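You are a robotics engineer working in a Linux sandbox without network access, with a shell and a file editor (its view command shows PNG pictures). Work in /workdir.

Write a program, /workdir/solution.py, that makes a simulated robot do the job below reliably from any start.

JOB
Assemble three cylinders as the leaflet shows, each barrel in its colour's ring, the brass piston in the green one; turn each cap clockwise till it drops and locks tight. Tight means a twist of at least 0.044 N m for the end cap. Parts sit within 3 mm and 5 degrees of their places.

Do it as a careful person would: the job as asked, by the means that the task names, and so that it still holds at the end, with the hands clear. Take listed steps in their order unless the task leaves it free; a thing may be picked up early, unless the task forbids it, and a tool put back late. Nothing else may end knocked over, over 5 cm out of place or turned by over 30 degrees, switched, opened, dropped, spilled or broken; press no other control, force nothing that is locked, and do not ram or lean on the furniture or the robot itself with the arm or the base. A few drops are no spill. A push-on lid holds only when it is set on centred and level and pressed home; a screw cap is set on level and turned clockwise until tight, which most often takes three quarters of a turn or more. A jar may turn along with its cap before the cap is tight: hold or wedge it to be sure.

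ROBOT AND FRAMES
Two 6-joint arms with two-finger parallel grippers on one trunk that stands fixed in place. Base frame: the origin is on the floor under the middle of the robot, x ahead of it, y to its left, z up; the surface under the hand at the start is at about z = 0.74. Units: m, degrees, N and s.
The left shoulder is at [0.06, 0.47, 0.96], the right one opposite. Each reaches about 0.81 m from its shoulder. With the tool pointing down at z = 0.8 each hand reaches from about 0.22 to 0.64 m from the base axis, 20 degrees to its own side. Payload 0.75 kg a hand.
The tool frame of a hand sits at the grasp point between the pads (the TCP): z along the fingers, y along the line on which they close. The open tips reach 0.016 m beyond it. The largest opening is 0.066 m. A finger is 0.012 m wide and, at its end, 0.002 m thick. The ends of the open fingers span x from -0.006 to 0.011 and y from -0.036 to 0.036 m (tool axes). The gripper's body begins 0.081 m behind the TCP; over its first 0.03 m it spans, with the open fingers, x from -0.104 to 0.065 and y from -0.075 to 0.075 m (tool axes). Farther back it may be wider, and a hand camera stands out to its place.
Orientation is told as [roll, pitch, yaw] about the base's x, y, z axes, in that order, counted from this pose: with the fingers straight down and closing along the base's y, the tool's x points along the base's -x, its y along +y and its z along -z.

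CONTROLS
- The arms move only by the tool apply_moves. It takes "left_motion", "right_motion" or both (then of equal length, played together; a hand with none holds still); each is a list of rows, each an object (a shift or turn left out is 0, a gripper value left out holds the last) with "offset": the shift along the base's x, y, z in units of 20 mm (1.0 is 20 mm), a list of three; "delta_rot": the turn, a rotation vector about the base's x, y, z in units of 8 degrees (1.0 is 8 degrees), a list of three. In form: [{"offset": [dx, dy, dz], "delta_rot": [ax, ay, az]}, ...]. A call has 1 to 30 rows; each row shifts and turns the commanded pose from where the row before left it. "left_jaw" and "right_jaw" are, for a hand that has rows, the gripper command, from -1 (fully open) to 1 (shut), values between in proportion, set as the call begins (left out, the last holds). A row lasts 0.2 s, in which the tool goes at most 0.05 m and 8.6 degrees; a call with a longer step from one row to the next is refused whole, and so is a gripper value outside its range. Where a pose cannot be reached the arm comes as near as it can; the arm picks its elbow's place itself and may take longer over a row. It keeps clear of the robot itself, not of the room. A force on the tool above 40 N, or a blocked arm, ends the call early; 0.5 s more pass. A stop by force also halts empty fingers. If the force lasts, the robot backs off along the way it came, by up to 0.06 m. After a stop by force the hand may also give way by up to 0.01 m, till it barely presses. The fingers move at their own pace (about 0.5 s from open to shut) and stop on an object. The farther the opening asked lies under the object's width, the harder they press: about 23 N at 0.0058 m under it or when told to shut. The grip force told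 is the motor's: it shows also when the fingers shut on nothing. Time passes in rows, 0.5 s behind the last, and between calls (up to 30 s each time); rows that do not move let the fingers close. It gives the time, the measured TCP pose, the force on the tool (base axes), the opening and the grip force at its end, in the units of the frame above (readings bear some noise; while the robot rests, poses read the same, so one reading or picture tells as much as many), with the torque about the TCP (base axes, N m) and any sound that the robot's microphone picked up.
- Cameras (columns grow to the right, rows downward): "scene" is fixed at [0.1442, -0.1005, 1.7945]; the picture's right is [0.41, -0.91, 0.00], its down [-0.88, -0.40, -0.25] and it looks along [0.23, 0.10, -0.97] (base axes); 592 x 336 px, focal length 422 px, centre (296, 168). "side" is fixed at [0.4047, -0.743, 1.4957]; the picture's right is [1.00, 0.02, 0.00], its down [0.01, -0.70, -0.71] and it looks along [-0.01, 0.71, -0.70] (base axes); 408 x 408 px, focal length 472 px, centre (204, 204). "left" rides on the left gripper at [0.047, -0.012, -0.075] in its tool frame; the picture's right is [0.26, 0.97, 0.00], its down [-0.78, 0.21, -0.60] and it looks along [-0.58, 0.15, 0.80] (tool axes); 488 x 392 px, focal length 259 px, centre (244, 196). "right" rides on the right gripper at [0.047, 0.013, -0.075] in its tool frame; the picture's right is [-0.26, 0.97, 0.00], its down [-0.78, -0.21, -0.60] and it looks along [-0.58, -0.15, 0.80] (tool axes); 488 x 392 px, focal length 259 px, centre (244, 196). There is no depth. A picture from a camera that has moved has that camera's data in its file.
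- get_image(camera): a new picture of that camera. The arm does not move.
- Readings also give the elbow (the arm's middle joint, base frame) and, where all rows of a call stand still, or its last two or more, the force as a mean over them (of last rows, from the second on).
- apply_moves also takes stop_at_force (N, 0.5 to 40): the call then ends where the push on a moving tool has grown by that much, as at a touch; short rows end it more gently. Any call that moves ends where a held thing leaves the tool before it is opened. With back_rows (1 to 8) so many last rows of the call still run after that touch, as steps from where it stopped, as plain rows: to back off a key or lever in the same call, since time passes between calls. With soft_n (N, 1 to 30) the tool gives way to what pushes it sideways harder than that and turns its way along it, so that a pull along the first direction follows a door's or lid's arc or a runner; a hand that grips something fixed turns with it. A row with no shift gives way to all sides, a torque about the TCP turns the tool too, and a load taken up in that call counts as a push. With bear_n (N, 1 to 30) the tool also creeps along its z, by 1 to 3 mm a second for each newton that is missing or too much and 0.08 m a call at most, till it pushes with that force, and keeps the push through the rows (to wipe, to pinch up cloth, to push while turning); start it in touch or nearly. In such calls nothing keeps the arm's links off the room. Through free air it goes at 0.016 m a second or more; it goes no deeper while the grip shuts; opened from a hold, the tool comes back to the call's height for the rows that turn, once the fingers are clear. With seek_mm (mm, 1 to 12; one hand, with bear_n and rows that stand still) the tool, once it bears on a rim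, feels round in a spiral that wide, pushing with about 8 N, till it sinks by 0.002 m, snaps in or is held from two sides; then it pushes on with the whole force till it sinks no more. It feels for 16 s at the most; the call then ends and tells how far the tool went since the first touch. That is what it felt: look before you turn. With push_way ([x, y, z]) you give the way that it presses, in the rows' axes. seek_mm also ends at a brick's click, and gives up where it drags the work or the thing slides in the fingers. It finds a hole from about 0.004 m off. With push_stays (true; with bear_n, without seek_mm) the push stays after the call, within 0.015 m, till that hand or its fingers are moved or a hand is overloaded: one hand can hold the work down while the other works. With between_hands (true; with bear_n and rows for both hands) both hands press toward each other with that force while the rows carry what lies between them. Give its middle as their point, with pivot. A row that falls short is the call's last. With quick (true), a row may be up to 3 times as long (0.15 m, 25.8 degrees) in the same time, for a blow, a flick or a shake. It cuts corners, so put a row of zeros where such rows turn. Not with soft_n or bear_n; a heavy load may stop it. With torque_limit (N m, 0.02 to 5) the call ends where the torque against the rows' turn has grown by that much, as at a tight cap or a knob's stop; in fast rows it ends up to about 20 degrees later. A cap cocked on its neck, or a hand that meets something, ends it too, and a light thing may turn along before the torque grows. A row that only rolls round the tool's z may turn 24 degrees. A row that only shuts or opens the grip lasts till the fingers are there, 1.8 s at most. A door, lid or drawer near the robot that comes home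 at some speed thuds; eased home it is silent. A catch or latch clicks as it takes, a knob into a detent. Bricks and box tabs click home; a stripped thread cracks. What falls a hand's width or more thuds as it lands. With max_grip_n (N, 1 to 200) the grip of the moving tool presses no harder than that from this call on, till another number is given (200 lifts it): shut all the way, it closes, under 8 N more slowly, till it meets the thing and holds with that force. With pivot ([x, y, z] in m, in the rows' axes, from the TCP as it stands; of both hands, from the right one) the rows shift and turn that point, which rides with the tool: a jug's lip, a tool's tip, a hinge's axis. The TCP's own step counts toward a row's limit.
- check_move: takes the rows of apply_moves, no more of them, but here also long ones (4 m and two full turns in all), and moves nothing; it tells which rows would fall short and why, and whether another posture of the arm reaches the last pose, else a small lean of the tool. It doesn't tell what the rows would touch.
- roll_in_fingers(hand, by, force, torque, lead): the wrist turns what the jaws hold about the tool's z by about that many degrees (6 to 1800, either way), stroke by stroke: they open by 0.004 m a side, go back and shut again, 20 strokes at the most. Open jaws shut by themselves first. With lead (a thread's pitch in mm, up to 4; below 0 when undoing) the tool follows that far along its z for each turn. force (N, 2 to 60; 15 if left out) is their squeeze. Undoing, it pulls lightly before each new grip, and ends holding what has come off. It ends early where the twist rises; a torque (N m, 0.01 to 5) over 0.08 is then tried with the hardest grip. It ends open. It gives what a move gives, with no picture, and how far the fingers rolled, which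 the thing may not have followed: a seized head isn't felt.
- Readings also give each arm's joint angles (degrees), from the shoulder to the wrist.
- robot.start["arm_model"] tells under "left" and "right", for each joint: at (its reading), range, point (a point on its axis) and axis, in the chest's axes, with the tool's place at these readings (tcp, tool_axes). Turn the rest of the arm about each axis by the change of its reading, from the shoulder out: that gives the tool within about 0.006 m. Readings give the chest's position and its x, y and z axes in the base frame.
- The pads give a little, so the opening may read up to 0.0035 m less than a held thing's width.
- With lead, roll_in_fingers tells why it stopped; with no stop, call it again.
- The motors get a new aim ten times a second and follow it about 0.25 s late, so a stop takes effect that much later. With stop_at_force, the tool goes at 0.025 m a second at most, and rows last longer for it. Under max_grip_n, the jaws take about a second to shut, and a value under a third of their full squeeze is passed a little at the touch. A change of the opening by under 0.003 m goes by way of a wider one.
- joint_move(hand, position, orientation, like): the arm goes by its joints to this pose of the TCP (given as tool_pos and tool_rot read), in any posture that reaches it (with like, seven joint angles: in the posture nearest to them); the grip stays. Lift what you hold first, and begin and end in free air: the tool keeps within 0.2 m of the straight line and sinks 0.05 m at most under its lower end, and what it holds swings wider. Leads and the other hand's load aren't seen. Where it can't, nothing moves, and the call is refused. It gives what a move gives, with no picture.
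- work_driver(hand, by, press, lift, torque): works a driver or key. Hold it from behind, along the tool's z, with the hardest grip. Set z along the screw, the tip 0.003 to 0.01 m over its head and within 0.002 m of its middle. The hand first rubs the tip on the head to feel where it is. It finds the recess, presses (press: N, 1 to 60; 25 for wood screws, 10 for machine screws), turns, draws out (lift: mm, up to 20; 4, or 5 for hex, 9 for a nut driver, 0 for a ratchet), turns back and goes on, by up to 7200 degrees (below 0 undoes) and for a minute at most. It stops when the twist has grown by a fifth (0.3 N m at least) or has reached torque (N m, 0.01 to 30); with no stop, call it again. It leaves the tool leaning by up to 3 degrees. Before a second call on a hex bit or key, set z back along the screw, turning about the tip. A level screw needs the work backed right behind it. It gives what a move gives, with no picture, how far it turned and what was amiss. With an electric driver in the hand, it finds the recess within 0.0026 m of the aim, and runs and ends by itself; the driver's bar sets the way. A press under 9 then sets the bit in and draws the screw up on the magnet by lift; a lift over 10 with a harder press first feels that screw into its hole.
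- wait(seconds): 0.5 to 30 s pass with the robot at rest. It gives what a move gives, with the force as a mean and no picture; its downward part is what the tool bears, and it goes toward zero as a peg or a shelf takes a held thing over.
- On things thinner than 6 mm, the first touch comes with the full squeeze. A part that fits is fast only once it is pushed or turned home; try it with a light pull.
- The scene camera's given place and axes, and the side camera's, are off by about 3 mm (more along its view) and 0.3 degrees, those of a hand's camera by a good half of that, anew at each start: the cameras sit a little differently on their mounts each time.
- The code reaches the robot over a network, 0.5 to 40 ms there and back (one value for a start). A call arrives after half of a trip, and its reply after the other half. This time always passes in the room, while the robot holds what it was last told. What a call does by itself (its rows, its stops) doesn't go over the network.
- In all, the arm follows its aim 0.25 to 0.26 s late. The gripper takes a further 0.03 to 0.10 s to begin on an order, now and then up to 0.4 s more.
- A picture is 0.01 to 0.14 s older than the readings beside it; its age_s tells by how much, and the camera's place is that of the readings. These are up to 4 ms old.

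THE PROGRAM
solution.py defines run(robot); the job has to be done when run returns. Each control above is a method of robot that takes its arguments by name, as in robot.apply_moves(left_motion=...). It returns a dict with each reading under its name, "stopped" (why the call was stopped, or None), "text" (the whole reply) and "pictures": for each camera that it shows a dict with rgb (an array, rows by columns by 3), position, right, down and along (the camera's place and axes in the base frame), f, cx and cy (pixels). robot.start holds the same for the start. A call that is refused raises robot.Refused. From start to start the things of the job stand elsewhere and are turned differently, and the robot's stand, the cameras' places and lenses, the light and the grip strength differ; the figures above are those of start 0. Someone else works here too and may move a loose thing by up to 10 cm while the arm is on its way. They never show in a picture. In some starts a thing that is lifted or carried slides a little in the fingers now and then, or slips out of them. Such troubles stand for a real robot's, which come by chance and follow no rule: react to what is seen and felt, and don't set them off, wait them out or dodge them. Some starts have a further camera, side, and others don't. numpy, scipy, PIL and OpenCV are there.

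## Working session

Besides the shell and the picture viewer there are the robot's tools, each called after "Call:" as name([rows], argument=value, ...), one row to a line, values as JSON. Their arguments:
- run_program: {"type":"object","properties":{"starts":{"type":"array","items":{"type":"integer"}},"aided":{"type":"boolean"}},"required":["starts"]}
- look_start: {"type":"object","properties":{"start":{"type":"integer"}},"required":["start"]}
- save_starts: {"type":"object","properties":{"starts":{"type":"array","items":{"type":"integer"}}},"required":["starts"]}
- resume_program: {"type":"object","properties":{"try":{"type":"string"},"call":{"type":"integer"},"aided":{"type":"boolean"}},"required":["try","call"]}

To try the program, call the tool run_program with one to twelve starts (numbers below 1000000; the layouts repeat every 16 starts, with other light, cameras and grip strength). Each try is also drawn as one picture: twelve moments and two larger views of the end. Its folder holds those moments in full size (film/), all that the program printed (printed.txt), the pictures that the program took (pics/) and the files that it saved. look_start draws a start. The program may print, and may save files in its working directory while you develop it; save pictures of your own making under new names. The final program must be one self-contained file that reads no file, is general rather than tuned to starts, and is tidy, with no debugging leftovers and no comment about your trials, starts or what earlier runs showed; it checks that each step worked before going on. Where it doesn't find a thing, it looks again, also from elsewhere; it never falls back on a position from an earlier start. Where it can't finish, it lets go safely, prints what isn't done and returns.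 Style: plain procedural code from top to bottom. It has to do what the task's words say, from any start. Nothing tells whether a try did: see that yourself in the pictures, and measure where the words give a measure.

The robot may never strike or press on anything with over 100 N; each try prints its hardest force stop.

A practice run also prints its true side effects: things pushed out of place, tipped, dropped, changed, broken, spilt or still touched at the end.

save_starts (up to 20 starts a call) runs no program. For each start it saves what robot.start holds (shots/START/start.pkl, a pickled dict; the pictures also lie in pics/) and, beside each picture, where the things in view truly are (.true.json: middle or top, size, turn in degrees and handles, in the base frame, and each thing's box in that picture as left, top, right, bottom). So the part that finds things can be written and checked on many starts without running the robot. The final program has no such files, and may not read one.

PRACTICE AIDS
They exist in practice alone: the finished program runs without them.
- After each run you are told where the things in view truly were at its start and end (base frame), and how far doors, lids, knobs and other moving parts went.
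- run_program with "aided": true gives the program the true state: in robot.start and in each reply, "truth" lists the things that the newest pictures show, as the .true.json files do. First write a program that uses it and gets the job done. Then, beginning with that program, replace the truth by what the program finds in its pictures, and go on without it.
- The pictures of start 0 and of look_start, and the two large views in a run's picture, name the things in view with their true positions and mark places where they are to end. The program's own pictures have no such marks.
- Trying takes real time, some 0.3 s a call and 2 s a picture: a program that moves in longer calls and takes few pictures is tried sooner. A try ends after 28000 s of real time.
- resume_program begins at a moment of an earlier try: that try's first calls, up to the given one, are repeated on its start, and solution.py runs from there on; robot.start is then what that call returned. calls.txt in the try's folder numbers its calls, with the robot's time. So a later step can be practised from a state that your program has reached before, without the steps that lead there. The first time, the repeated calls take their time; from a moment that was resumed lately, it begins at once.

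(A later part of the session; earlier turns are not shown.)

View /workdir/runs/061_start421/film.png

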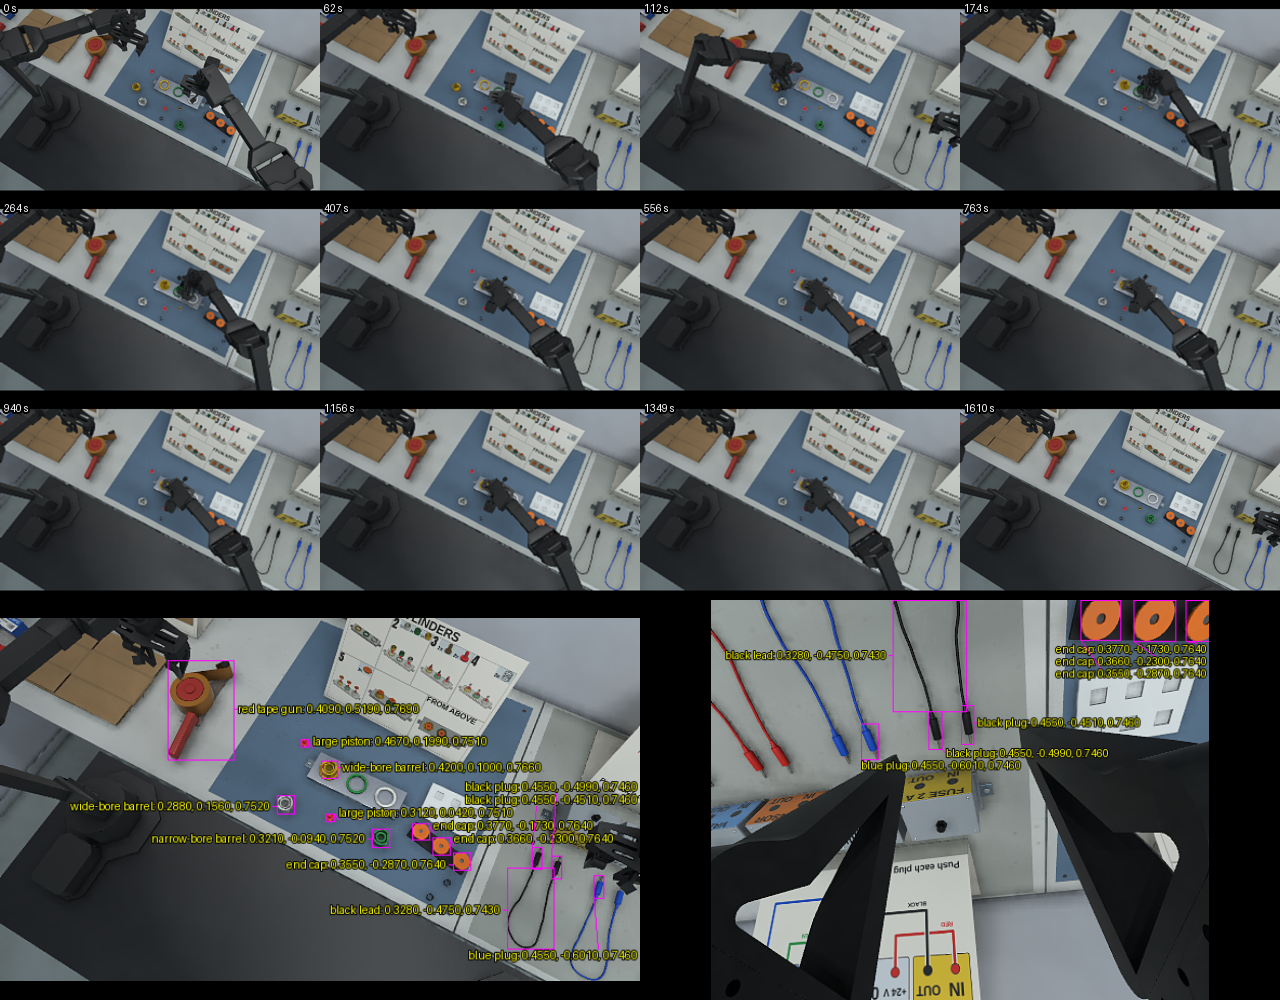

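```bash
cd /workdir; cat lib/f_survey.py
```

```text
# ---------------------------------------------------------------- looking round

# Places on the left arm's side that are looked at from high up; the right arm's are their mirror images.
OVERVIEW = [(0.42, 0), (0.31, 0.26), (0.6, 0.29)]
# Looks at the jig from unlike postures: shift along it, distance, yaw from the shoulder's bearing, tilt.
PROBES = [(0.04, 0.13, -140, -35), (0.06, 0.06, 155, -25), (0.04, 0.07, 50, 25), (0.06, 0.1, -10, 10)]


def blockers_in(world, view):
    """The fitted parts and the part in the hand, as shapes and poses."""
    parts = [(SHAPES[part["kind"]], part["pose"]) for part in world["fitted"] if part["kind"] != "spring"]
    if view["held"] is not None:
        parts.append((SHAPES[view["held"]["kind"]], view["tool"] @ view["held"]["pose"]))
    return parts


def reckon_camera(view):
    """Places a hand view anew, by what is now known of its arm's errors."""
    view["tool"] = true_pose(view["arm"], view["q"])
    view["camera"] = view["tool"] @ view["arm"]["mount"]


def is_believable(world, jig):
    """Whether the jig is seen no farther from its place than an arm's errors can explain."""
    shift, turn = length(step_between(world["jig"], jig).reshape(2, 3))
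    return shift < 0.09 and turn < 20 * DEG


def sight_jig(world, view):
    """Gives the jig's pose as a hand view shows it, or None, and learns the arm's errors from it.

    While those are known only roughly, the jig is sought more widely and must match better.
    """
    reckon_camera(view)
    arm, blockers, shape = view["arm"], blockers_in(world, view), SHAPES["jig"]
    rough = len(arm["sightings"]) < 5
    guesses = [world["jig"]] if arm["sightings"] else []
    found = find_jig(view) if rough else None
    if found is not None and is_believable(world, found):
        guesses.append(found)
    guesses = [sweep(view, shape, guess, 8 * MM if rough else 4 * MM, blockers) for guess in guesses
               if len(visible_edges(view, shape, guess, blockers)[0]) >= (300 if rough else 120)]
    if not guesses:
        return None
    spread, reaches = ((20, 20, 20, 5, 5, 5), (6, 4, 3, 2, 2)) if rough else ((4, 4, 4, 1.5, 1.5, 1.5), (3, 3, 2, 2))
    seen, share, information = max((fit_shape(view, shape, guess, spread, blockers, reaches) for guess in guesses),
                                   key=lambda fit: fit[1])
    dbg("    jig", arm["hand"], share, step_between(world["jig"], seen) / np.repeat([MM, DEG], 3))  #D
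    if share < (0.68 if rough else 0.55):
        return None
    learn_errors(arm, view, world["jig"], seen, information)
    seen = invert(view["tool"]) @ seen
    reckon_camera(view)
    return view["tool"] @ seen


def look(world, arm):
    view = hand_view(arm)
    view["jig"] = sight_jig(world, view)
    return view


def look_at(world, arms, place, back, **choice):
    """Goes to look at a place with one of these arms; gives the view, or None if the place is out of reach."""
    arm, pose = viewpoint(world, arms, np.array(place), back, **choice)
    if arm is None:
        return None
    travel(world, arm, pose, FULL_OPENING)
    if not arm["camera known"]:
        calibrate_camera(arm)
    return hand_view(arm) if world["jig"] is None else look(world, arm)


def scene_view(world):
    """A new picture from the fixed camera. Until the jig is found, it is looked for in that."""
    picture = world["robot"].get_image(camera="scene")["pictures"]["scene"]
    view = make_view(picture, camera_pose(picture))
    view["call"] = len(_LOG)  #D
    guess = find_jig(view) if world["jig"] is None else None
    if guess is not None:
        world["jig"] = fit_shape(view, SHAPES["jig"], guess, (5, 5, 0.1, 0.01, 0.01, 3), reaches=(3, 2, 2))[0]
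    return view


def doubt(world, part):
    """How much surer a find must be, where such a part has been gone for in vain."""
    return 0.12 * sum(kind == part["kind"] and length(place - part["pose"][:2, 3]) < 12 * MM
                      for kind, place in world["misses"])


def note_parts(world, view):
    """Adds what a view shows to the list of loose parts; of two that overlap, the surer one stays."""
    for kind in sorted({kind for kind, _ in steps_left(world)}):
        for part in spot_parts(world, view, kind, locate_upright):
            rivals = [other for other in world["loose"] if length(other["pose"][:2, 3] - part["pose"][:2, 3])
                      < max(SIZES[kind][0] + SIZES[other["kind"]][0] - 4 * MM, 18 * MM * (other["kind"] == kind))]
            needed = [other["score"] + (part["range"] - other["range"]) * (other["kind"] == kind) for other in rivals]
            if part["score"] > max([(0.48 if kind == "spring" else 0.6) + doubt(world, part), *needed]):
                forget(world, *rivals)
                world["loose"].append(part)


def forget(world, *parts):
    for group in ("loose", "fitted"):
        world[group] = [other for other in world[group] if not any(other is part for part in parts)]


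def survey(world):
    """Finds the jig, the leaflet, the mat and the parts, and learns the errors of both arms."""
    for arm in world["arms"]:
        hold_here(arm)
        park(world, arm)
    scene, views = scene_view(world), []
    for arm, (x, y) in itertools.product(world["arms"], OVERVIEW):
        views.append(look_at(world, [arm], (x, y * SIDES[arm["hand"]], TABLE), 0.29))
        if world["jig"] is None:
            scene_view(world)
    views = [view for view in views if view]
    if world["jig"] is None:
        guesses = [guess for guess in map(find_jig, views) if guess is not None]
        if not guesses:
            raise RuntimeError("the jig is nowhere to be seen")
        world["jig"] = nudged(guesses[0], np.median([step_between(guesses[0], guess) for guess in guesses], 0))
    for view in views:
        sight_jig(world, view)
    world["leaflet"] = find_leaflet([scene, *views], world["jig"])
    for arm, (shift, back, yaw, tilt) in itertools.product(world["arms"][::-1], PROBES):
        side = SIDES[arm["hand"]]
        place = world["jig"][:3, 3] + (0, shift * side, 0)
        yaws = bearing(place - SHOULDER[arm["hand"]]) + side * (yaw + np.arange(-20, 21, 10)) * DEG
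        views.append(look_at(world, [arm], place, back, yaws=yaws, best_tilt=tilt * DEG))
    for view in filter(None, views):
        reckon_camera(view)
        note("survey", view=slim(view))  #D
        note_parts(world, view)
        world["mat"] += sample(colour_map(view, "mat") - 0.65 * view["clear"], project(view, FIELD))
    world["stand"] = [part["pose"] for part in world["loose"] if part["kind"] == "cap"]
    note("mat", mat=world["mat"], jig=world["jig"], leaflet=world["leaflet"])  #D
    show_parts(world)  #D


def loose_parts(world, kind):
    return [part for part in world["loose"] if part["kind"] == kind]


def look_round(world, kind, place):
    """Notes the parts that show round a place, and looks closer where a part of this kind merely seems to be."""
    view = look_at(world, world["arms"], place, 0.2)
    if view is None:
        return
    note("search", view=slim(view), at=np.array(place))  #D
    note_parts(world, view)
    hints = [part for part in spot_parts(world, view, kind, locate_anyhow) if part["score"] > 0.3 + doubt(world, part)]
    for hint in sorted(hints, key=lambda part: -part["score"])[:2]:
        if not loose_parts(world, kind):
            view = look_at(world, world["arms"], hint["pose"][:3, 3], 0.06)
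            if view and examine(view, hint, 10 * MM) and looks_right(view, kind, hint["pose"]):
                world["loose"].append(hint)


def search(world, kind):
    """Looks for a part: first round the place where one was lost, then all over the table."""
    jig = world["jig"][:3, 3]
    places = list(grid([jig[0] - 0.14, jig[0] + 0.16], jig[1] + np.linspace(-0.36, 0.36, 5), [TABLE]))
    places.sort(key=lambda place: length(place - world["lost at"]))
    for place in [(*world["lost at"][:2], TABLE), *places]:
        look_round(world, kind, place + 0.06 * (world["vain searches"] > 0) * rot_z(2.4 * world["vain searches"])[:, 0])
        if loose_parts(world, kind):
            return
    world["misses"].clear()
    world["vain searches"] += 1
    raise RuntimeError(f"no {kind} is to be seen")


def examine(view, part, reach):
    """Refits a loose part's pose to a close view, and tells whether its shape is there."""
    pose, score = locate_anyhow(view, part["kind"], part["pose"], reach)
    dbg("  examine", part["kind"], score, step_between(part["pose"], pose)[:3] / MM, "lean", lean(pose) / DEG, tru(pose, part["kind"]))  #D
    note("examine", view=slim(view), fits=[(part["kind"], pose)])  #D
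    if score > 0.38:
        part.update(pose=pose, score=score, range=0.0)
    return score > 0.38


def turned_to_gap(view, barrel):
    """A barrel's pose with its x axis through one of the three dark gaps between its ledges."""
    points = circle(16.5, 25, count=72)[:, :3]
    pixels = project(view, carry(barrel, points))
    shown = sample(view["clear"], pixels) > 0.99
    angle, light = bearing(points.T)[shown], np.log(sample(view["image"], pixels).sum(1) + 20)[shown]
    waves = np.column_stack([wave(k * angle) for k in (3, 1, 0) for wave in (np.cos, np.sin)])
    third = np.linalg.lstsq(waves, light, rcond=None)[0][:2]
    return barrel @ frame(axes=rot_z(bearing(-third) / 3))


def turned_to_lug(view, cap):
    """A cap's pose with its x axis through one of the three lugs that show under its rim from the side."""
    points = circle(16.5, 0.3, count=120)[:, :3]
    eye = carry(invert(cap), view["camera"][:3, 3])
    pixels = project(view, carry(cap, points))
    angle = bearing(points.T)
    shown = (np.cos(angle - bearing(eye)) > 0.3) & (sample(view["clear"], pixels) > 0.99)
    shown &= ~hidden(points, eye, np.array([(0, 20.6, -1, 5, 8)]) * MM)
    orange = sample(view["image"], pixels)[shown] @ (1, 0, -1)
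    turns = np.arange(0, 120, 2) * DEG
    lugs = np.cos(3 * (angle[shown] - turns[:, None])) > np.cos(33 * DEG)
    return cap @ frame(axes=rot_z(turns[np.argmax(lugs @ (orange - np.percentile(orange, 70)))]))
```

```bash
cd /workdir; cat lib/a_kin.py lib/b_move.py
```

```text
"""Assembles three cylinders in the jig: barrels, then pistons, then springs, then bayonet caps.

Poses are 4 x 4 matrices in the base frame, lengths are metres and joint angles radians.
"""
import itertools

import cv2
import numpy as np
from scipy.spatial.transform import Rotation

MM = 0.001
DEG = np.pi / 180
TABLE = 0.74
SIDES = {"left": 1, "right": -1}


# ---------------------------------------------------------------- poses

def frame(place=(0, 0, 0), axes=np.eye(3)):
    pose = np.eye(4)
    pose[:3, :3], pose[:3, 3] = axes, place
    return pose


def rot_y(angle):
    c, s = np.cos(angle), np.sin(angle)
    return np.array([[c, 0, s], [0, 1, 0], [-s, 0, c]])


def rot_z(angle):
    c, s = np.cos(angle), np.sin(angle)
    return np.array([[c, -s, 0], [s, c, 0], [0, 0, 1]])


def invert(pose):
    return frame(-pose[:3, 3] @ pose[:3, :3], pose[:3, :3].T)


def carry(pose, points):
    """Points given in the pose's own frame, told in the frame outside it."""
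    return np.asarray(points) @ pose[:3, :3].T + pose[:3, 3]


def raised(pose, height):
    return frame((0, 0, height)) @ pose


def nudged(pose, step):
    """The pose shifted by step[:3] and turned on the spot by the rotation vector step[3:]."""
    return frame(pose[:3, 3] + step[:3], Rotation.from_rotvec(step[3:]).as_matrix() @ pose[:3, :3])


def step_between(a, b):
    turn = Rotation.from_matrix(b[:3, :3] @ a[:3, :3].T).as_rotvec()
    return np.concatenate([b[:3, 3] - a[:3, 3], turn])


def length(vectors):
    return np.linalg.norm(vectors, axis=-1)


def lean(pose):
    """Angle between the pose's z axis and the vertical."""
    return np.arccos(np.clip(pose[2, 2], -1, 1))


def bearing(way):
    return np.arctan2(way[1], way[0])


def grid(*axes):
    return np.stack(np.meshgrid(*axes, indexing="ij"), -1).reshape(-1, len(axes))


# ---------------------------------------------------------------- arm model

SHOULDER = {"left": np.array([0.06, 0.47, 0.96]), "right": np.array([0.06, -0.47, 0.96])}
UPPER_ARM, FOREARM, WRIST, ELBOW_CRANK = 0.30585, 0.3, 0.1997, 11.227 * DEG
JOINT_SIGNS = {"left": np.array([-1, 1, 1, -1, 1, -1]), "right": np.ones(6)}
JOINT_LOW = np.array([-120, -70, 24, -120, 9, -170]) * DEG
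JOINT_HIGH = np.array([120, 69.5, 160, 120, 120, 170]) * DEG
# Spread of the arm's errors: joint offsets, sag per metre of lever, shift of the stand.
ERROR_SPREAD = np.r_[np.array([2, 1, 1, 3, 2, 3]) * DEG, np.array([0.01, 1, 2, 6, 6, 0.01]) * DEG,
                     12 * MM, 12 * MM, 5 * MM]


def forward(hand, q):
    """Tool pose for the joints waist, shoulder, elbow, forearm roll, wrist pitch and wrist roll."""
    forearm = rot_z(q[0]) @ rot_y(q[1] + q[2])
    axes = forearm @ rot_z(q[3]) @ rot_y(q[4]) @ rot_z(q[5])
    upper = rot_z(q[0]) @ rot_y(q[1] + ELBOW_CRANK)
    return frame(SHOULDER[hand] + UPPER_ARM * upper[:, 2] + FOREARM * forearm[:, 2] + WRIST * axes[:, 2], axes)


def inverse(hand, pose):
    """Joints for a tool pose; beyond reach, those of the stretched arm."""
    wrist = pose[:3, 3] - WRIST * pose[:3, 2] - SHOULDER[hand]
    bend = np.arccos(np.clip((wrist @ wrist - UPPER_ARM ** 2 - FOREARM ** 2) / (2 * UPPER_ARM * FOREARM), -1, 1))
    waist = np.arctan2(wrist[1], wrist[0])
    upper = (np.arctan2(np.hypot(*wrist[:2]), wrist[2])
             - np.arctan2(FOREARM * np.sin(bend), UPPER_ARM + FOREARM * np.cos(bend)))
    rest = (rot_z(waist) @ rot_y(upper + bend)).T @ pose[:3, :3]
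    return np.array([waist, upper - ELBOW_CRANK, bend + ELBOW_CRANK, np.arctan2(rest[1, 2], rest[0, 2]),
                     np.arccos(np.clip(rest[2, 2], -1, 1)), np.arctan2(rest[2, 1], -rest[2, 0])])


def jacobian(q, point=(0, 0, 0)):
    """Shift of a point of the tool, and turn of the tool, for a unit turn of each joint."""
    waist = rot_z(q[0])
    forearm = waist @ rot_y(q[1] + q[2])
    rolled = forearm @ rot_z(q[3])
    tool = rolled @ rot_y(q[4]) @ rot_z(q[5])
    elbow = UPPER_ARM * (waist @ rot_y(q[1] + ELBOW_CRANK))[:, 2]
    wrist = elbow + FOREARM * forearm[:, 2]
    axes = np.array([waist[:, 2], waist[:, 1], waist[:, 1], forearm[:, 2], rolled[:, 1], tool[:, 2]])
    pivots = np.array([np.zeros(3), np.zeros(3), elbow, wrist, wrist, wrist])
    return np.vstack([np.cross(axes, wrist + WRIST * tool[:, 2] + tool @ point - pivots).T, axes.T])


def joint_error(arm, q):
    return arm["errors"][:6] - arm["errors"][6:12] * jacobian(q)[2]


def true_pose(arm, q=None):
    """Where the tool truly is when its joints read q (by default, as they read now)."""
    q = arm["q"] if q is None else q
    return frame(arm["errors"][12:]) @ forward(arm["hand"], q + joint_error(arm, q))


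def joints_for(arm, pose):
    """The joint readings at which the tool truly has this pose."""
    q = inverse(arm["hand"], frame(-arm["errors"][12:]) @ pose)
    return q - joint_error(arm, q - arm["errors"][:6])


def outward(arm, place):
    """Level axes whose x points from the arm's shoulder to the place."""
    return rot_z(bearing(place - SHOULDER[arm["hand"]]))


# ---------------------------------------------------------------- motion

# Half the dead band that friction gives each joint, its droop per metre of lever, its stiffness in N m per radian.
PLAY = np.array([0.14, 0.6, 0.35, 0.12, 0.1, 0.3]) * DEG
DROOP = np.array([0, 2.1, 1.7, 1.8, 1.5, 0]) * DEG
STIFFNESS = np.array([45, 260, 240, 60, 55, 10])
FULL_OPENING = 66 * MM
ROW_UNITS = np.repeat([20 * MM, 8 * DEG], 3)
PINCH = np.array([4.2, 0, 12]) * MM


def new_arm(robot, hand):
    arm = {"robot": robot, "hand": hand, "errors": np.zeros(len(ERROR_SPREAD)), "sightings": [],
           "side": np.zeros(6), "wiggle": 1.2 * DEG, "held": None, "parked": False, "camera known": False,
           "shunned": [], "elbow slack": 0.0}
    take_readings(arm, robot.start)
    arm["aim"], arm["command"] = arm["q"], forward(hand, arm["q"])
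    arm["mount"] = invert(forward(hand, arm["q"])) @ camera_pose(robot.start["pictures"][hand])
    return arm


def take_readings(arm, reply):
    """Notes a reply's readings; the tool pose and the joint angles are merged into one set of joints."""
    hand = arm["hand"]
    axes = Rotation.from_euler("xyz", reply[hand + "_tool_rot"], degrees=True).as_matrix() @ rot_y(np.pi)
    q = np.radians(np.delete(reply[hand + "_joint angles"], 2)) * JOINT_SIGNS[hand]
    weight = np.repeat([DEG / MM, 1], 3)
    miss = step_between(forward(hand, q), frame(reply[hand + "_tool_pos"], axes)) * weight
    system = np.vstack([jacobian(q) * weight[:, None], np.eye(6)])
    arm["q"] = q + np.linalg.lstsq(system, np.r_[miss, np.zeros(6)], rcond=None)[0]
    arm["opening"], arm["push"] = reply[hand + "_grip_width"], reply[hand + "_force"][2]
    arm["reply"] = reply


def balanced(q, push=0.0):
    """The command under which the joints rest at q while the fingers bear down with push newtons."""
    return q + jacobian(q, PINCH)[2] * (DROOP - push / STIFFNESS)


def hold_here(arm):
    """Commands the pose that the arm has, so that its command is known again after a stop."""
    arm["aim"], arm["side"] = arm["q"], np.zeros(6)
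    arm["command"] = forward(arm["hand"], balanced(arm["q"]))
    angles = Rotation.from_matrix(arm["command"][:3, :3] @ rot_y(np.pi)).as_euler("xyz", degrees=True)
    try:
        take_readings(arm, arm["robot"].joint_move(
            hand=arm["hand"], position=arm["command"][:3, 3].tolist(), orientation=angles.tolist(),
            like=list(arm["reply"][arm["hand"] + "_joint angles"])))
    except arm["robot"].Refused:
        arm["command"] = forward(arm["hand"], arm["q"])


def send(arm, rows, **options):
    """Plays the rows, and notes how far the elbow's command lies from where its motor would be idle."""
    for first in range(0, len(rows), 30):
        reply = arm["robot"].apply_moves(**{arm["hand"] + "_motion": rows[first:first + 30]}, **options)
        take_readings(arm, reply)
        if reply["stopped"]:
            hold_here(arm)
            if any(rows):
                raise RuntimeError(reply["stopped"])
    torque = jacobian(arm["q"])[:, 2] @ np.r_[reply[arm["hand"] + "_force"], reply[arm["hand"] + "_torque"]]
    slack = (inverse(arm["hand"], arm["command"]) - balanced(arm["q"]))[2] + torque / STIFFNESS[2]
    arm["elbow slack"] += 0.3 * (np.clip(slack, -1.5 * DEG, 1.5 * DEG) - arm["elbow slack"])


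def poses_between(hand, start, end):
    """Poses, at most one row apart, that lead evenly from one set of joints to another."""
    count = 1
    while True:
        poses = [forward(hand, q) for q in np.linspace(start, end, count + 1)]
        steps = np.array([step_between(a, b) for a, b in zip(poses, poses[1:])])
        excess = max(length(steps[:, :3]).max() / 0.04, length(steps[:, 3:]).max() / (8.4 * DEG))
        if excess <= 1:
            return poses[1:]
        count = int(np.ceil(count * excess))


def rows_to(arm, q):
    """The rows that move the arm's command to these joints, rounded as the robot would round them."""
    rows = []
    for pose in poses_between(arm["hand"], inverse(arm["hand"], arm["command"]), q):
        step = np.round(step_between(arm["command"], pose) / ROW_UNITS / 0.005) * 0.005
        arm["command"] = nudged(arm["command"], step * ROW_UNITS)
        rows.append({"offset": step[:3].tolist(), "delta_rot": step[3:].tolist()})
    return rows


def within_range(path):
    """A list of joint readings, with each joint held at its end where the path would pass that."""
    return np.clip(np.unwrap(path, axis=0), JOINT_LOW - 2 * DEG, JOINT_HIGH + DEG)


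def drive(arm, path, rest=2, push=0.0, **options):
    """Follows a list of joint readings, allowing for friction, while bearing down with push newtons."""
    rows = []
    for q, force in zip(within_range([arm["aim"], *path])[1:], np.broadcast_to(push, len(path))):
        arm["side"] = np.clip(arm["side"] + (q - arm["aim"]) / (0.1 * DEG), -1, 1)
        if force:
            arm["side"][1] = 1
        rows += rows_to(arm, balanced(q, force) + arm["side"] * PLAY)
        arm["aim"] = q
    send(arm, rows + [{}] * rest, **options)
    if abs(arm["q"] - arm["aim"])[:5].max() > 2.5 * DEG:
        dbg("  short", arm["q"] / DEG, arm["aim"] / DEG)  #D
        arm["shunned"].append(arm["aim"])
        hold_here(arm)
        raise RuntimeError("the arm has fallen short")


def line(arm, start, goal, pace):
    """Joints that lead the tool in a straight line, by pace at a time."""
    step = step_between(start, goal)
    count = int(max(length(step[:3]) / pace, length(step[3:]) / (7 * DEG))) + 1
    return [joints_for(arm, nudged(start, step * (i + 1) / count)) for i in range(count)]


def glide(arm, goal, pace=10 * MM, **options):
    drive(arm, line(arm, true_pose(arm, arm["aim"]), goal, pace), **options)


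def joint_step(arm, miss, point, free):
    """The turns of the free joints that shift a point of the tool by miss[:3], and turn it by miss[3:] if they can."""
    weight = np.array([1, 1, 1, 0.02, 0.02, 0.02])
    turns = np.linalg.lstsq(jacobian(arm["q"], point) * free * weight[:, None], miss * weight, rcond=None)[0]
    return turns * free


def trim(arm, turns):
    """Turns the joints a little, without bearing down hard.

    A joint that has stuck is urged on harder, and one that is to stay is eased. The arm ignores tiny
    orders, so each comes with a small roll of the wrist, to and fro.
    """
    rest, side = balanced(arm["q"]), np.sign(turns)
    rest[2] += arm["elbow slack"]
    urge = inverse(arm["hand"], arm["command"]) - rest
    urge[:3] = (side * np.maximum(side * urge, 0.7 * PLAY))[:3]
    urge[5] = arm["wiggle"] = -arm["wiggle"]
    command = rest + np.clip(urge + turns, -3 * DEG, 3 * DEG)
    command[1] = min(command[1], balanced(arm["q"], 9.0)[1] + PLAY[1])
    send(arm, rows_to(arm, command))
    arm["aim"], arm["side"] = arm["q"], np.zeros(6)


def settle(arm, goal, across=0.9 * MM, upward=1.6 * MM, point=PINCH, tries=10):
    """In free air: trims the joints till a point of the tool is where the goal pose has it.

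    The big joints move in jerks, so the last millimetres are left to the wrist.
    """
    for _ in range(tries):
        pose = true_pose(arm)
        miss = np.r_[carry(goal, point) - carry(pose, point), step_between(pose, goal)[3:]]
        if length(miss[:2]) < across and abs(miss[2]) < upward and length(miss[3:5]) < DEG + across / WRIST:
            return True
        off = abs(joints_for(arm, goal) - arm["q"]) / DEG
        free = np.array([off[0] > 0.3, abs(miss[2]) > 0.8 * upward or off[2] > 0.8, off[2] > 0.8, 1, 1, 1])
        trim(arm, 0.6 * joint_step(arm, miss, point, free))
    dbg("   unsettled", miss / np.repeat([MM, DEG], 3))  #D
    return False


def jaw_order(arm, opening, force=200):
    return {arm["hand"] + "_jaw": float(np.clip(1 - 2 * opening / FULL_OPENING, -1, 1)), "max_grip_n": force}


def set_jaws(arm, opening, force=200, rows=4):
    send(arm, [{}] * rows, **jaw_order(arm, opening, force))
```

```bash
cd /workdir; cat lib/c_see.py
```

```text
# ---------------------------------------------------------------- shapes

def circle(radius, z, y=0.0, count=None):
    """Points of a level circle, each followed by its tangent."""
    angle = np.linspace(0, 2 * np.pi, count or int(np.clip(radius * 4, 12, 64)), endpoint=False)
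    c, s = np.cos(angle), np.sin(angle)
    return np.column_stack([radius * c * MM, (y + radius * s) * MM, np.full_like(c, z * MM), -s, c, 0 * c])


def segment(start, end, count):
    way = np.subtract(end, start)
    points = start + (np.arange(count)[:, None] + 0.5) / count * way
    return np.hstack([points * MM, np.tile(way / length(way), (count, 1))])


def make_shape(edges, tubes=(), walls=()):
    """A shape from millimetres: its edges, the solid tubes (y, outer, inner, bottom, top) that hide
    what lies behind them, and the round walls (radius, bottom, top) whose outlines show."""
    return {"edges": np.vstack(edges), "tubes": np.reshape(tubes, (-1, 5)) * MM, "walls": list(walls)}


def barrel_shape(bore):
    rims = [(20, 0), (20, 25), (12.55, 23.4), (bore, 23.4)]
    return make_shape([circle(*rim) for rim in rims],
                      [(0, 20, 17.7, 0, 25), (0, 12.55, bore, 0, 23.4), (0, 20, -1, 0, 3)], [(20, 0, 25)])


def piston_shape(disc):
    rims = [(disc, 0), (disc, 4.2), (3.75, 22), (1.5, 22)]
    return make_shape([circle(radius, z, count=int(8 * radius)) for radius, z in rims],
                      [(0, disc, -1, 0, 4.2), (0, 3.75, -1, 0, 22)], [(disc, 0, 4.2), (3.75, 4.2, 22)])


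def jig_shape():
    edges, tubes = [], []
    for y in (-81, 0, 81):
        edges += [circle(27.2, 7.8, y), circle(27.2, 0, y), circle(20.7, 6.45, y), circle(20.7, 0, y)]
        tubes += [(y, 27.2, 22.05, -1, 7.8), (y, 27.2, 20.7, -1, 6.45)]
    for side in (-1, 1):
        edges += [segment((40 * side, -126, 0), (40 * side, 126, 0), 50),
                  segment((-40, 126 * side, 0), (40, 126 * side, 0), 16)]
    return make_shape(edges, tubes)


SHAPES = {
    "jig": jig_shape(),
    "yellow barrel": barrel_shape(10.5), "green barrel": barrel_shape(8.5), "white barrel": barrel_shape(10.5),
    "red piston": piston_shape(10), "brass piston": piston_shape(8),
    "spring": make_shape([circle(7.5, 0), circle(7.5, 16)], [(0, 7.7, 6.3, 0, 16)], [(7.5, 0, 16)]),
    "cap": make_shape([circle(20.27, 5), circle(20.27, 8), circle(5, 8)], [(0, 20.27, 5, 5, 8)]),
}
COIL = np.array([rot_z(2 * np.pi * turns) @ (7, 0, np.interp(turns, (0, 0.7, 3.8, 4.5), (0.4, 0.9, 15.1, 15.6)))
                 for turns in np.linspace(0, 4.5, 91)]) * MM
# How far a part leans when it has fallen over.
FALLEN = {"red piston": 109 * DEG, "brass piston": 103 * DEG, "spring": 90 * DEG}
PLATE, STAND = 14 * MM, 20 * MM
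RING_PITCH = 81 * MM
RINGS = {"yellow": 1, "green": 0, "white": -1}
# Radius and height of each kind of part.
SIZES = {kind: (shape["tubes"][:, 1].max(), shape["tubes"][:, 4].max()) for kind, shape in SHAPES.items()}
# Half the depth, half the width and the height of the leaflet, which stands like a tent.
LEAFLET = np.array([96.5, 210, 265]) * MM
# One finger in the tool frame, in millimetres, with y counted outward from its pad.
FINGER_EDGES = [((0, 0, 16.6), (5, 0, 16.1), 10), ((-1.3, 0.1, 14.8), (-21, 5.64, -40), 40),
                ((9.9, 4.15, 12), (16.2, 18.8, -20), 30)]
FINGER_CORNERS = np.array([(9.5, 0, 16.3), (-1.2, 0, 16.6), (9.5, 2.6, 16.3), (-1.2, 2.6, 16.6), (-21, 5.6, -40),
                           (18.8, 6, -37), (19.5, 26.6, -37), (-21, 27, -40), (-28, 6, -60), (-28, 30, -60)])
KNUCKLE_CORNERS = np.array([(18.8, 6, -36), (19.5, 27, -36), (27, 5.5, -45), (27, 27, -44), (-28, 6, -60),
                            (-28, 30, -60), (27, 5.5, -62), (27, 30, -62)])
# The fingers' red, green and blue in a picture without a colour cast.
FINGER_COLOUR = np.array([30, 31.5, 33.3])


def ring_pose(jig, ring):
    return jig @ frame((0, RINGS[ring] * RING_PITCH, 0))


def has_fallen(pose):
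    return lean(pose) > 60 * DEG


def lowest(kind, pose):
    """The height of a part's lowest point."""
    return carry(pose, SHAPES[kind]["edges"][:, :3])[:, 2].min()


def on_finger(points, side, opening):
    return (np.asarray(points) + (0, opening / 2 / MM, 0)) * (1, side, 1)


def outline(shape, eye):
    """The edges of a shape and the outlines of its walls, seen from a place in its own frame."""
    pieces = [shape["edges"]]
    for radius, bottom, top in shape["walls"]:
        if length(eye[:2]) > 1.5 * radius * MM:
            for side in (-1, 1):
                angle = np.arctan2(eye[1], eye[0]) + side * np.arccos(radius * MM / length(eye[:2]))
                x, y = radius * np.cos(angle), radius * np.sin(angle)
                count = int((top - bottom) * length(eye[:2]) / length(eye) / 1.5) + 1
                pieces.append(segment((x, y, bottom), (x, y, top), count))
    return np.vstack(pieces)


def hidden(points, eye, tubes):
    """Which points lie behind one of the tubes, seen from the eye."""
    skin = 0.12 * MM
    ray = eye - points
    rise = np.where(abs(ray[:, 2]) < 1e-9, 1e-9, ray[:, 2])
    a = (ray[:, :2] ** 2).sum(1) + 1e-15
    behind = np.zeros(len(points), bool)
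    for y, outer, inner, bottom, top in tubes:
        start = points[:, :2] - (0, y)
        b, c = (start * ray[:, :2]).sum(1), (start ** 2).sum(1)
        enter, leave = np.sort(np.clip((np.array([[bottom + skin], [top - skin]]) - points[:, 2]) / rise, 0, 1), 0)
        nearest, first, last = (a * t * t + 2 * b * t + c for t in (np.clip(-b / a, enter, leave), enter, leave))
        behind |= (leave > enter) & (nearest < (outer - skin) ** 2) & (np.sqrt(np.maximum(first, last)) > inner + skin)
    return behind


# ---------------------------------------------------------------- pictures

def camera_pose(picture):
    axes = np.column_stack([picture["right"], picture["down"], picture["along"]])
    return frame(picture["position"], Rotation.from_matrix(axes).as_matrix())


def make_view(picture, camera):
    image = cv2.GaussianBlur(picture["rgb"].astype(np.float32), (0, 0), 0.6)
    clear = np.zeros(image.shape[:2], np.float32)
    clear[4:-4, 4:-4] = 1
    return {"image": image, "clear": clear, "camera": camera, "f": picture["f"],
            "middle": np.array([picture["cx"], picture["cy"]]) - 0.5}


def project(view, points):
    local = carry(invert(view["camera"]), points)
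    return local[..., :2] / np.maximum(local[..., 2:], 2 * MM) * view["f"] + view["middle"]


def sample(image, pixels):
    """The image's values at pixel places of any array shape; zero outside it."""
    flat = pixels.reshape(-1, 2).astype(np.float32)
    padded = np.vstack([flat, np.zeros((1024 - len(flat) % 1024, 2), np.float32)]).reshape(-1, 1024, 2)
    values = cv2.remap(image, padded, None, cv2.INTER_LINEAR).reshape((-1,) + image.shape[2:])
    return values[:len(flat)].reshape(pixels.shape[:-1] + image.shape[2:])


def balance_colours(view):
    """Takes out the colour cast that shows on the grey fingers."""
    grey = np.median(view["image"][4:-4:3, 4:-4:3][view["clear"][4:-4:3, 4:-4:3] == 0], 0)
    gain = (FINGER_COLOUR / (grey + 1)) ** 0.7
    view["image"] *= np.float32(gain / gain[1])


def hand_view(arm):
    """A new picture from the hand, with the fingers masked out and the colours balanced."""
    picture = arm["robot"].get_image(camera=arm["hand"])["pictures"][arm["hand"]]
    tool = true_pose(arm)
    view = dict(make_view(picture, tool @ arm["mount"]), tool=tool, arm=arm, q=arm["q"], held=arm["held"])
    view.update(call=len(_LOG), opening=arm["opening"])  #D
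    for side, corners in itertools.product((-1, 1), (FINGER_CORNERS, KNUCKLE_CORNERS)):
        pixels = project(view, carry(tool, on_finger(corners, side, arm["opening"]) * MM))
        hull = cv2.convexHull(np.round(pixels).astype(np.int32))
        cv2.fillConvexPoly(view["clear"], hull, 0)
        cv2.polylines(view["clear"], [hull], True, 0, 7)
    balance_colours(view)
    return view


def visible_edges(view, shape, pose, blockers=()):
    """The outline points that a view should show: in the base frame, in pixels, and their normals."""
    eye = view["camera"][:3, 3]
    edges = outline(shape, carry(invert(pose), eye))
    points = carry(pose, edges[:, :3])
    pixels = project(view, points)
    along = project(view, carry(pose, edges[:, :3] + 0.1 * MM * edges[:, 3:])) - pixels
    normals = along[:, ::-1] * (1, -1) / (length(along)[:, None] + 1e-12)
    shown = sample(view["clear"], pixels) > 0.99
    for other, place in [(shape, pose), *blockers]:
        shown &= ~hidden(carry(invert(place), points), carry(invert(place), eye), other["tubes"])
    return points[shown], pixels[shown], normals[shown]


def edge_map(view):
    """Strength of the picture's edges, from 0 to 1, times the cosine and sine of their doubled angle."""
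    if view.get("edges") is None:
        dx, dy = (cv2.Sobel(view["image"], cv2.CV_32F, *order, scale=1 / 8) for order in ((1, 0), (0, 1)))
        doubled = np.dstack([(dx * dx - dy * dy).sum(2), 2 * (dx * dy).sum(2)])
        strength = np.sqrt(length(doubled))[..., None] + 1e-6
        view["edges"] = (doubled / (strength * (strength + 6))).astype(np.float32)
    return view["edges"]


def edge_match(view, pixels, normals):
    """How well the picture's edges agree with these, from -1 to 1 at each pixel."""
    doubled = np.stack([normals[..., 0] ** 2 - normals[..., 1] ** 2, 2 * normals[..., 0] * normals[..., 1]], -1)
    return (sample(edge_map(view), pixels) * doubled).sum(-1) * sample(view["clear"], pixels)


def level_shifts(reach, pitch):
    """A grid of level shifts; the reach is one number, or one for x and one for y."""
    counts = (np.broadcast_to(reach, 2) / pitch).astype(int)
    return grid(*[np.arange(-count, count + 1) * pitch for count in counts], [0])


def sweep(view, shape, pose, reach, blockers=()):
    """The pose, shifted on the level by up to reach, at which the shape's outline matches best."""
    points, _, normals = visible_edges(view, shape, pose, blockers)
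    shifts = level_shifts(reach, 1.5 * length(pose[:3, 3] - view["camera"][:3, 3]) / view["f"])
    score = edge_match(view, project(view, points + shifts[:, None]), normals).sum(1)
    return frame(shifts[np.argmax(score - length(shifts))]) @ pose


def edges_near(view, pixels, normals, reach):
    """For each pixel, the distance along its normal to the likeliest edge within reach, or nan."""
    steps = np.arange(-reach - 1, reach + 1.01, 0.5)
    probes = pixels[:, None] + steps[:, None] * normals[:, None]
    aside = (normals[:, ::-1] * (1, -1))[:, None]
    profile = sum(sample(view["image"], probes + k * aside) for k in (-1, 0, 1)) / 3
    slope = length(profile[:, 2:] - profile[:, :-2])
    before, here, after = slope[:, :-2], slope[:, 1:-1], slope[:, 2:]
    peak = (here > before) & (here >= after) & (here > 4) & (sample(view["clear"], probes[:, 2:-2]) > 0.5)
    offsets = steps[2:-2] + 0.25 * (before - after) / np.minimum(before - 2 * here + after, -1e-6)
    merit = peak * here * np.exp(-0.5 * (steps[2:-2] / (0.6 * reach)) ** 2)
    return np.where(peak.any(1), offsets[np.arange(len(pixels)), merit.argmax(1)], np.nan)


def pixel_slopes(view, points, normals, pivot):
    """Movement of each point along its normal in the picture, for a shift and a turn about the pivot."""
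    local = carry(invert(view["camera"]), points)
    depth = local[:, 2:]
    way = np.hstack([normals, -(normals * local[:, :2]).sum(1, keepdims=True) / depth]) * view["f"] / depth
    way = way @ view["camera"][:3, :3].T
    return np.hstack([way, np.cross(points - pivot, way)])


def fit_shape(view, shape, pose, spread, blockers=(), reaches=(4, 3, 2, 2)):
    """Fits a pose to the picture's edges; spread tells how far it may shift (mm) and turn (degrees).

    Gives the pose, the share of the outline that was found, and the information matrix of the fit.
    """
    prior = np.diag(1 / (np.array(spread) * np.repeat([MM, DEG], 3)) ** 2)
    total, share, information = np.zeros(6), 0.0, np.zeros((6, 6))
    for reach in reaches:
        current = nudged(pose, total)
        points, pixels, normals = visible_edges(view, shape, current, blockers)
        if len(points) < 12:
            return pose, 0.0, np.zeros((6, 6))
        offsets = edges_near(view, pixels, normals, reach)
        found = np.isfinite(offsets)
        slopes = pixel_slopes(view, points[found], normals[found], current[:3, 3])
        target = offsets[found] + slopes @ total
        for scale in np.linspace(reach / 2, reach / 5, 6):
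            weight = 1 / (1 + ((target - slopes @ total) / scale) ** 2)
            information = slopes.T @ (slopes * weight[:, None])
            total = np.linalg.solve(information + prior, slopes.T @ (weight * target))
        share = np.sum(abs(target - slopes @ total) < 0.7) / len(points)
    return nudged(pose, total), share, information


def darkness(view, size):
    """How much darker each pixel is than its surroundings, for things thinner than size pixels."""
    if size not in view:
        bright = view["image"] @ np.float32([0.15, 0.35, 0.5])
        disc = cv2.getStructuringElement(cv2.MORPH_ELLIPSE, (size, size))
        around = cv2.morphologyEx(bright, cv2.MORPH_CLOSE, disc)
        view[size] = (around - bright) / (around + 12) * view["clear"]
    return view[size]


def coil_match(view, pose):
    """Correlation between the dark lines in the picture and a spring drawn at this pose."""
    middle = carry(pose, (0, 0, 8 * MM))
    scale = view["f"] * MM / max(carry(invert(view["camera"]), middle)[2], 0.05)
    half = int(14 * scale) + 2
    corner = np.round(project(view, middle)).astype(int) - half
    window = np.s_[corner[1]:corner[1] + 2 * half, corner[0]:corner[0] + 2 * half]
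    clear = view["clear"][window] > 0
    if corner.min() < 0 or clear.shape != (2 * half, 2 * half) or clear.mean() < 0.4:
        return 0.0
    drawn = np.zeros((6 * half, 6 * half), np.uint8)
    wire = np.round(((project(view, carry(pose, COIL)) - corner) * 3 + 1) * 16).astype(np.int32)
    cv2.polylines(drawn, [wire], False, 255, max(1, round(3 * scale - 1)), cv2.LINE_AA, 4)
    drawn = cv2.resize(drawn, clear.shape, interpolation=cv2.INTER_AREA).astype(np.float32)
    a, b = cv2.GaussianBlur(drawn, (0, 0), 0.9)[clear], darkness(view, 4 * int(1.5 * scale) + 5)[window][clear]
    return float(np.mean((a - a.mean()) * b) / ((a.std() + 1) * np.hypot(b.std(), 0.02)))


def fit_spring(view, pose, spread, reach):
    """Fits a spring's pose within reach of a guess; gives the pose and how well it matches."""
    scale = view["f"] * MM / length(pose[:3, 3] - view["camera"][:3, 3])
    shifts = level_shifts(reach, 1.2 * MM / scale)
    guesses = []
    for angle in np.arange(0, 360, 45) * DEG:
        turned = pose @ frame(axes=rot_z(angle))
        dark = sample(darkness(view, 4 * int(1.5 * scale) + 5), project(view, carry(turned, COIL) + shifts[:, None]))
        guesses.append(frame(shifts[np.sqrt(dark).mean(1).argmax()]) @ turned)
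    guess = max(guesses, key=lambda p: coil_match(view, p)) @ frame((0, 0, 8 * MM))
    spread = np.r_[np.array(spread) * np.repeat([MM, DEG], 3), 10]

    def placed(x):
        return nudged(guess, x[:6]) @ frame((0, 0, -8 * MM), rot_z(x[6]))

    def merit(x):
        return coil_match(view, placed(x)) - 0.004 * np.sum((x / spread) ** 2)

    ray = guess[:3, 3] - view["camera"][:3, 3]
    moves = np.vstack([np.diag(np.minimum(spread, [0.6 * MM] * 3 + [4 * DEG] * 3 + [25 * DEG])),
                       np.r_[2 * MM * ray / length(ray), np.zeros(4)]])
    best = np.zeros(7)
    for size in (1, 1, 1, 1, 0.5, 0.5, 0.5, 0.25, 0.25):
        for move in moves * size:
            best = max((best, best + move, best - move), key=merit)
    return placed(best), coil_match(view, placed(best))


def locate(view, kind, pose, reach, spread, blockers=()):
    """A part's pose near a guess, and how sure the match is, from 0 to 1."""
    if kind == "spring":
        return fit_spring(view, pose, spread, reach)
    if "piston" in kind:
        shade = np.log(view["image"].sum(2) + 24) / 2
        view = dict(view, image=100 * np.dstack([tint(view).real, tint(view).imag, shade]), edges=None)
    return fit_shape(view, SHAPES[kind], sweep(view, SHAPES[kind], pose, reach, blockers), spread, blockers)[:2]


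# ---------------------------------------------------------------- calibration

def calibrate_camera(arm):
    """Finds how the camera sits on its mount from the edges of the open fingers."""
    edges = [segment(on_finger(start, side, arm["opening"]), on_finger(end, side, arm["opening"]), count)
             for side in (-1, 1) for start, end, count in FINGER_EDGES]
    picture = arm["robot"].get_image(camera=arm["hand"])["pictures"][arm["hand"]]
    view = make_view(picture, arm["mount"])
    points, _, normals = visible_edges(view, make_shape(edges), frame())
    shifts = grid(*[np.arange(-5, 5.1, 0.5) * MM] * 3)
    score = edge_match(view, project(view, points[::3] + shifts[:, None]), normals[::3]).sum(1)
    fingers, share, _ = fit_shape(view, make_shape(edges), frame(shifts[score.argmax()]), (2, 2, 2, 0.02, 0.02, 0.02))
    if share > 0.6:
        arm.update({"mount": invert(fingers) @ arm["mount"], "camera known": True})


def learn_errors(arm, view, jig, seen, information):
    """Refits the arm's errors to all its sightings of the jig; the newest count most."""
    tool = jig @ invert(seen) @ view["tool"]
    to_jig = np.eye(6)
    to_jig[:3, 3:] = np.cross(jig[:3, 3] - tool[:3, 3], np.eye(3))
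    scatter = np.linalg.inv(to_jig.T @ information @ to_jig + np.eye(6))
    arm["sightings"].append((view["q"], tool, scatter + np.diag(np.repeat([0.7 * MM, 0.25 * DEG], 3) ** 2)))
    for _ in range(2):
        normal, pull = np.diag(ERROR_SPREAD ** -2.0), -arm["errors"] / ERROR_SPREAD ** 2
        for q, pose, spread in arm["sightings"][-40:]:
            joints = jacobian(q + joint_error(arm, q))
            slopes = np.hstack([joints, -joints * jacobian(q)[2], np.eye(6)[:, :3]])
            weighted = slopes.T @ np.linalg.inv(spread)
            normal += weighted @ slopes
            pull += weighted @ step_between(true_pose(arm, q), pose)
        arm["errors"] = arm["errors"] + np.linalg.solve(normal, pull)
```

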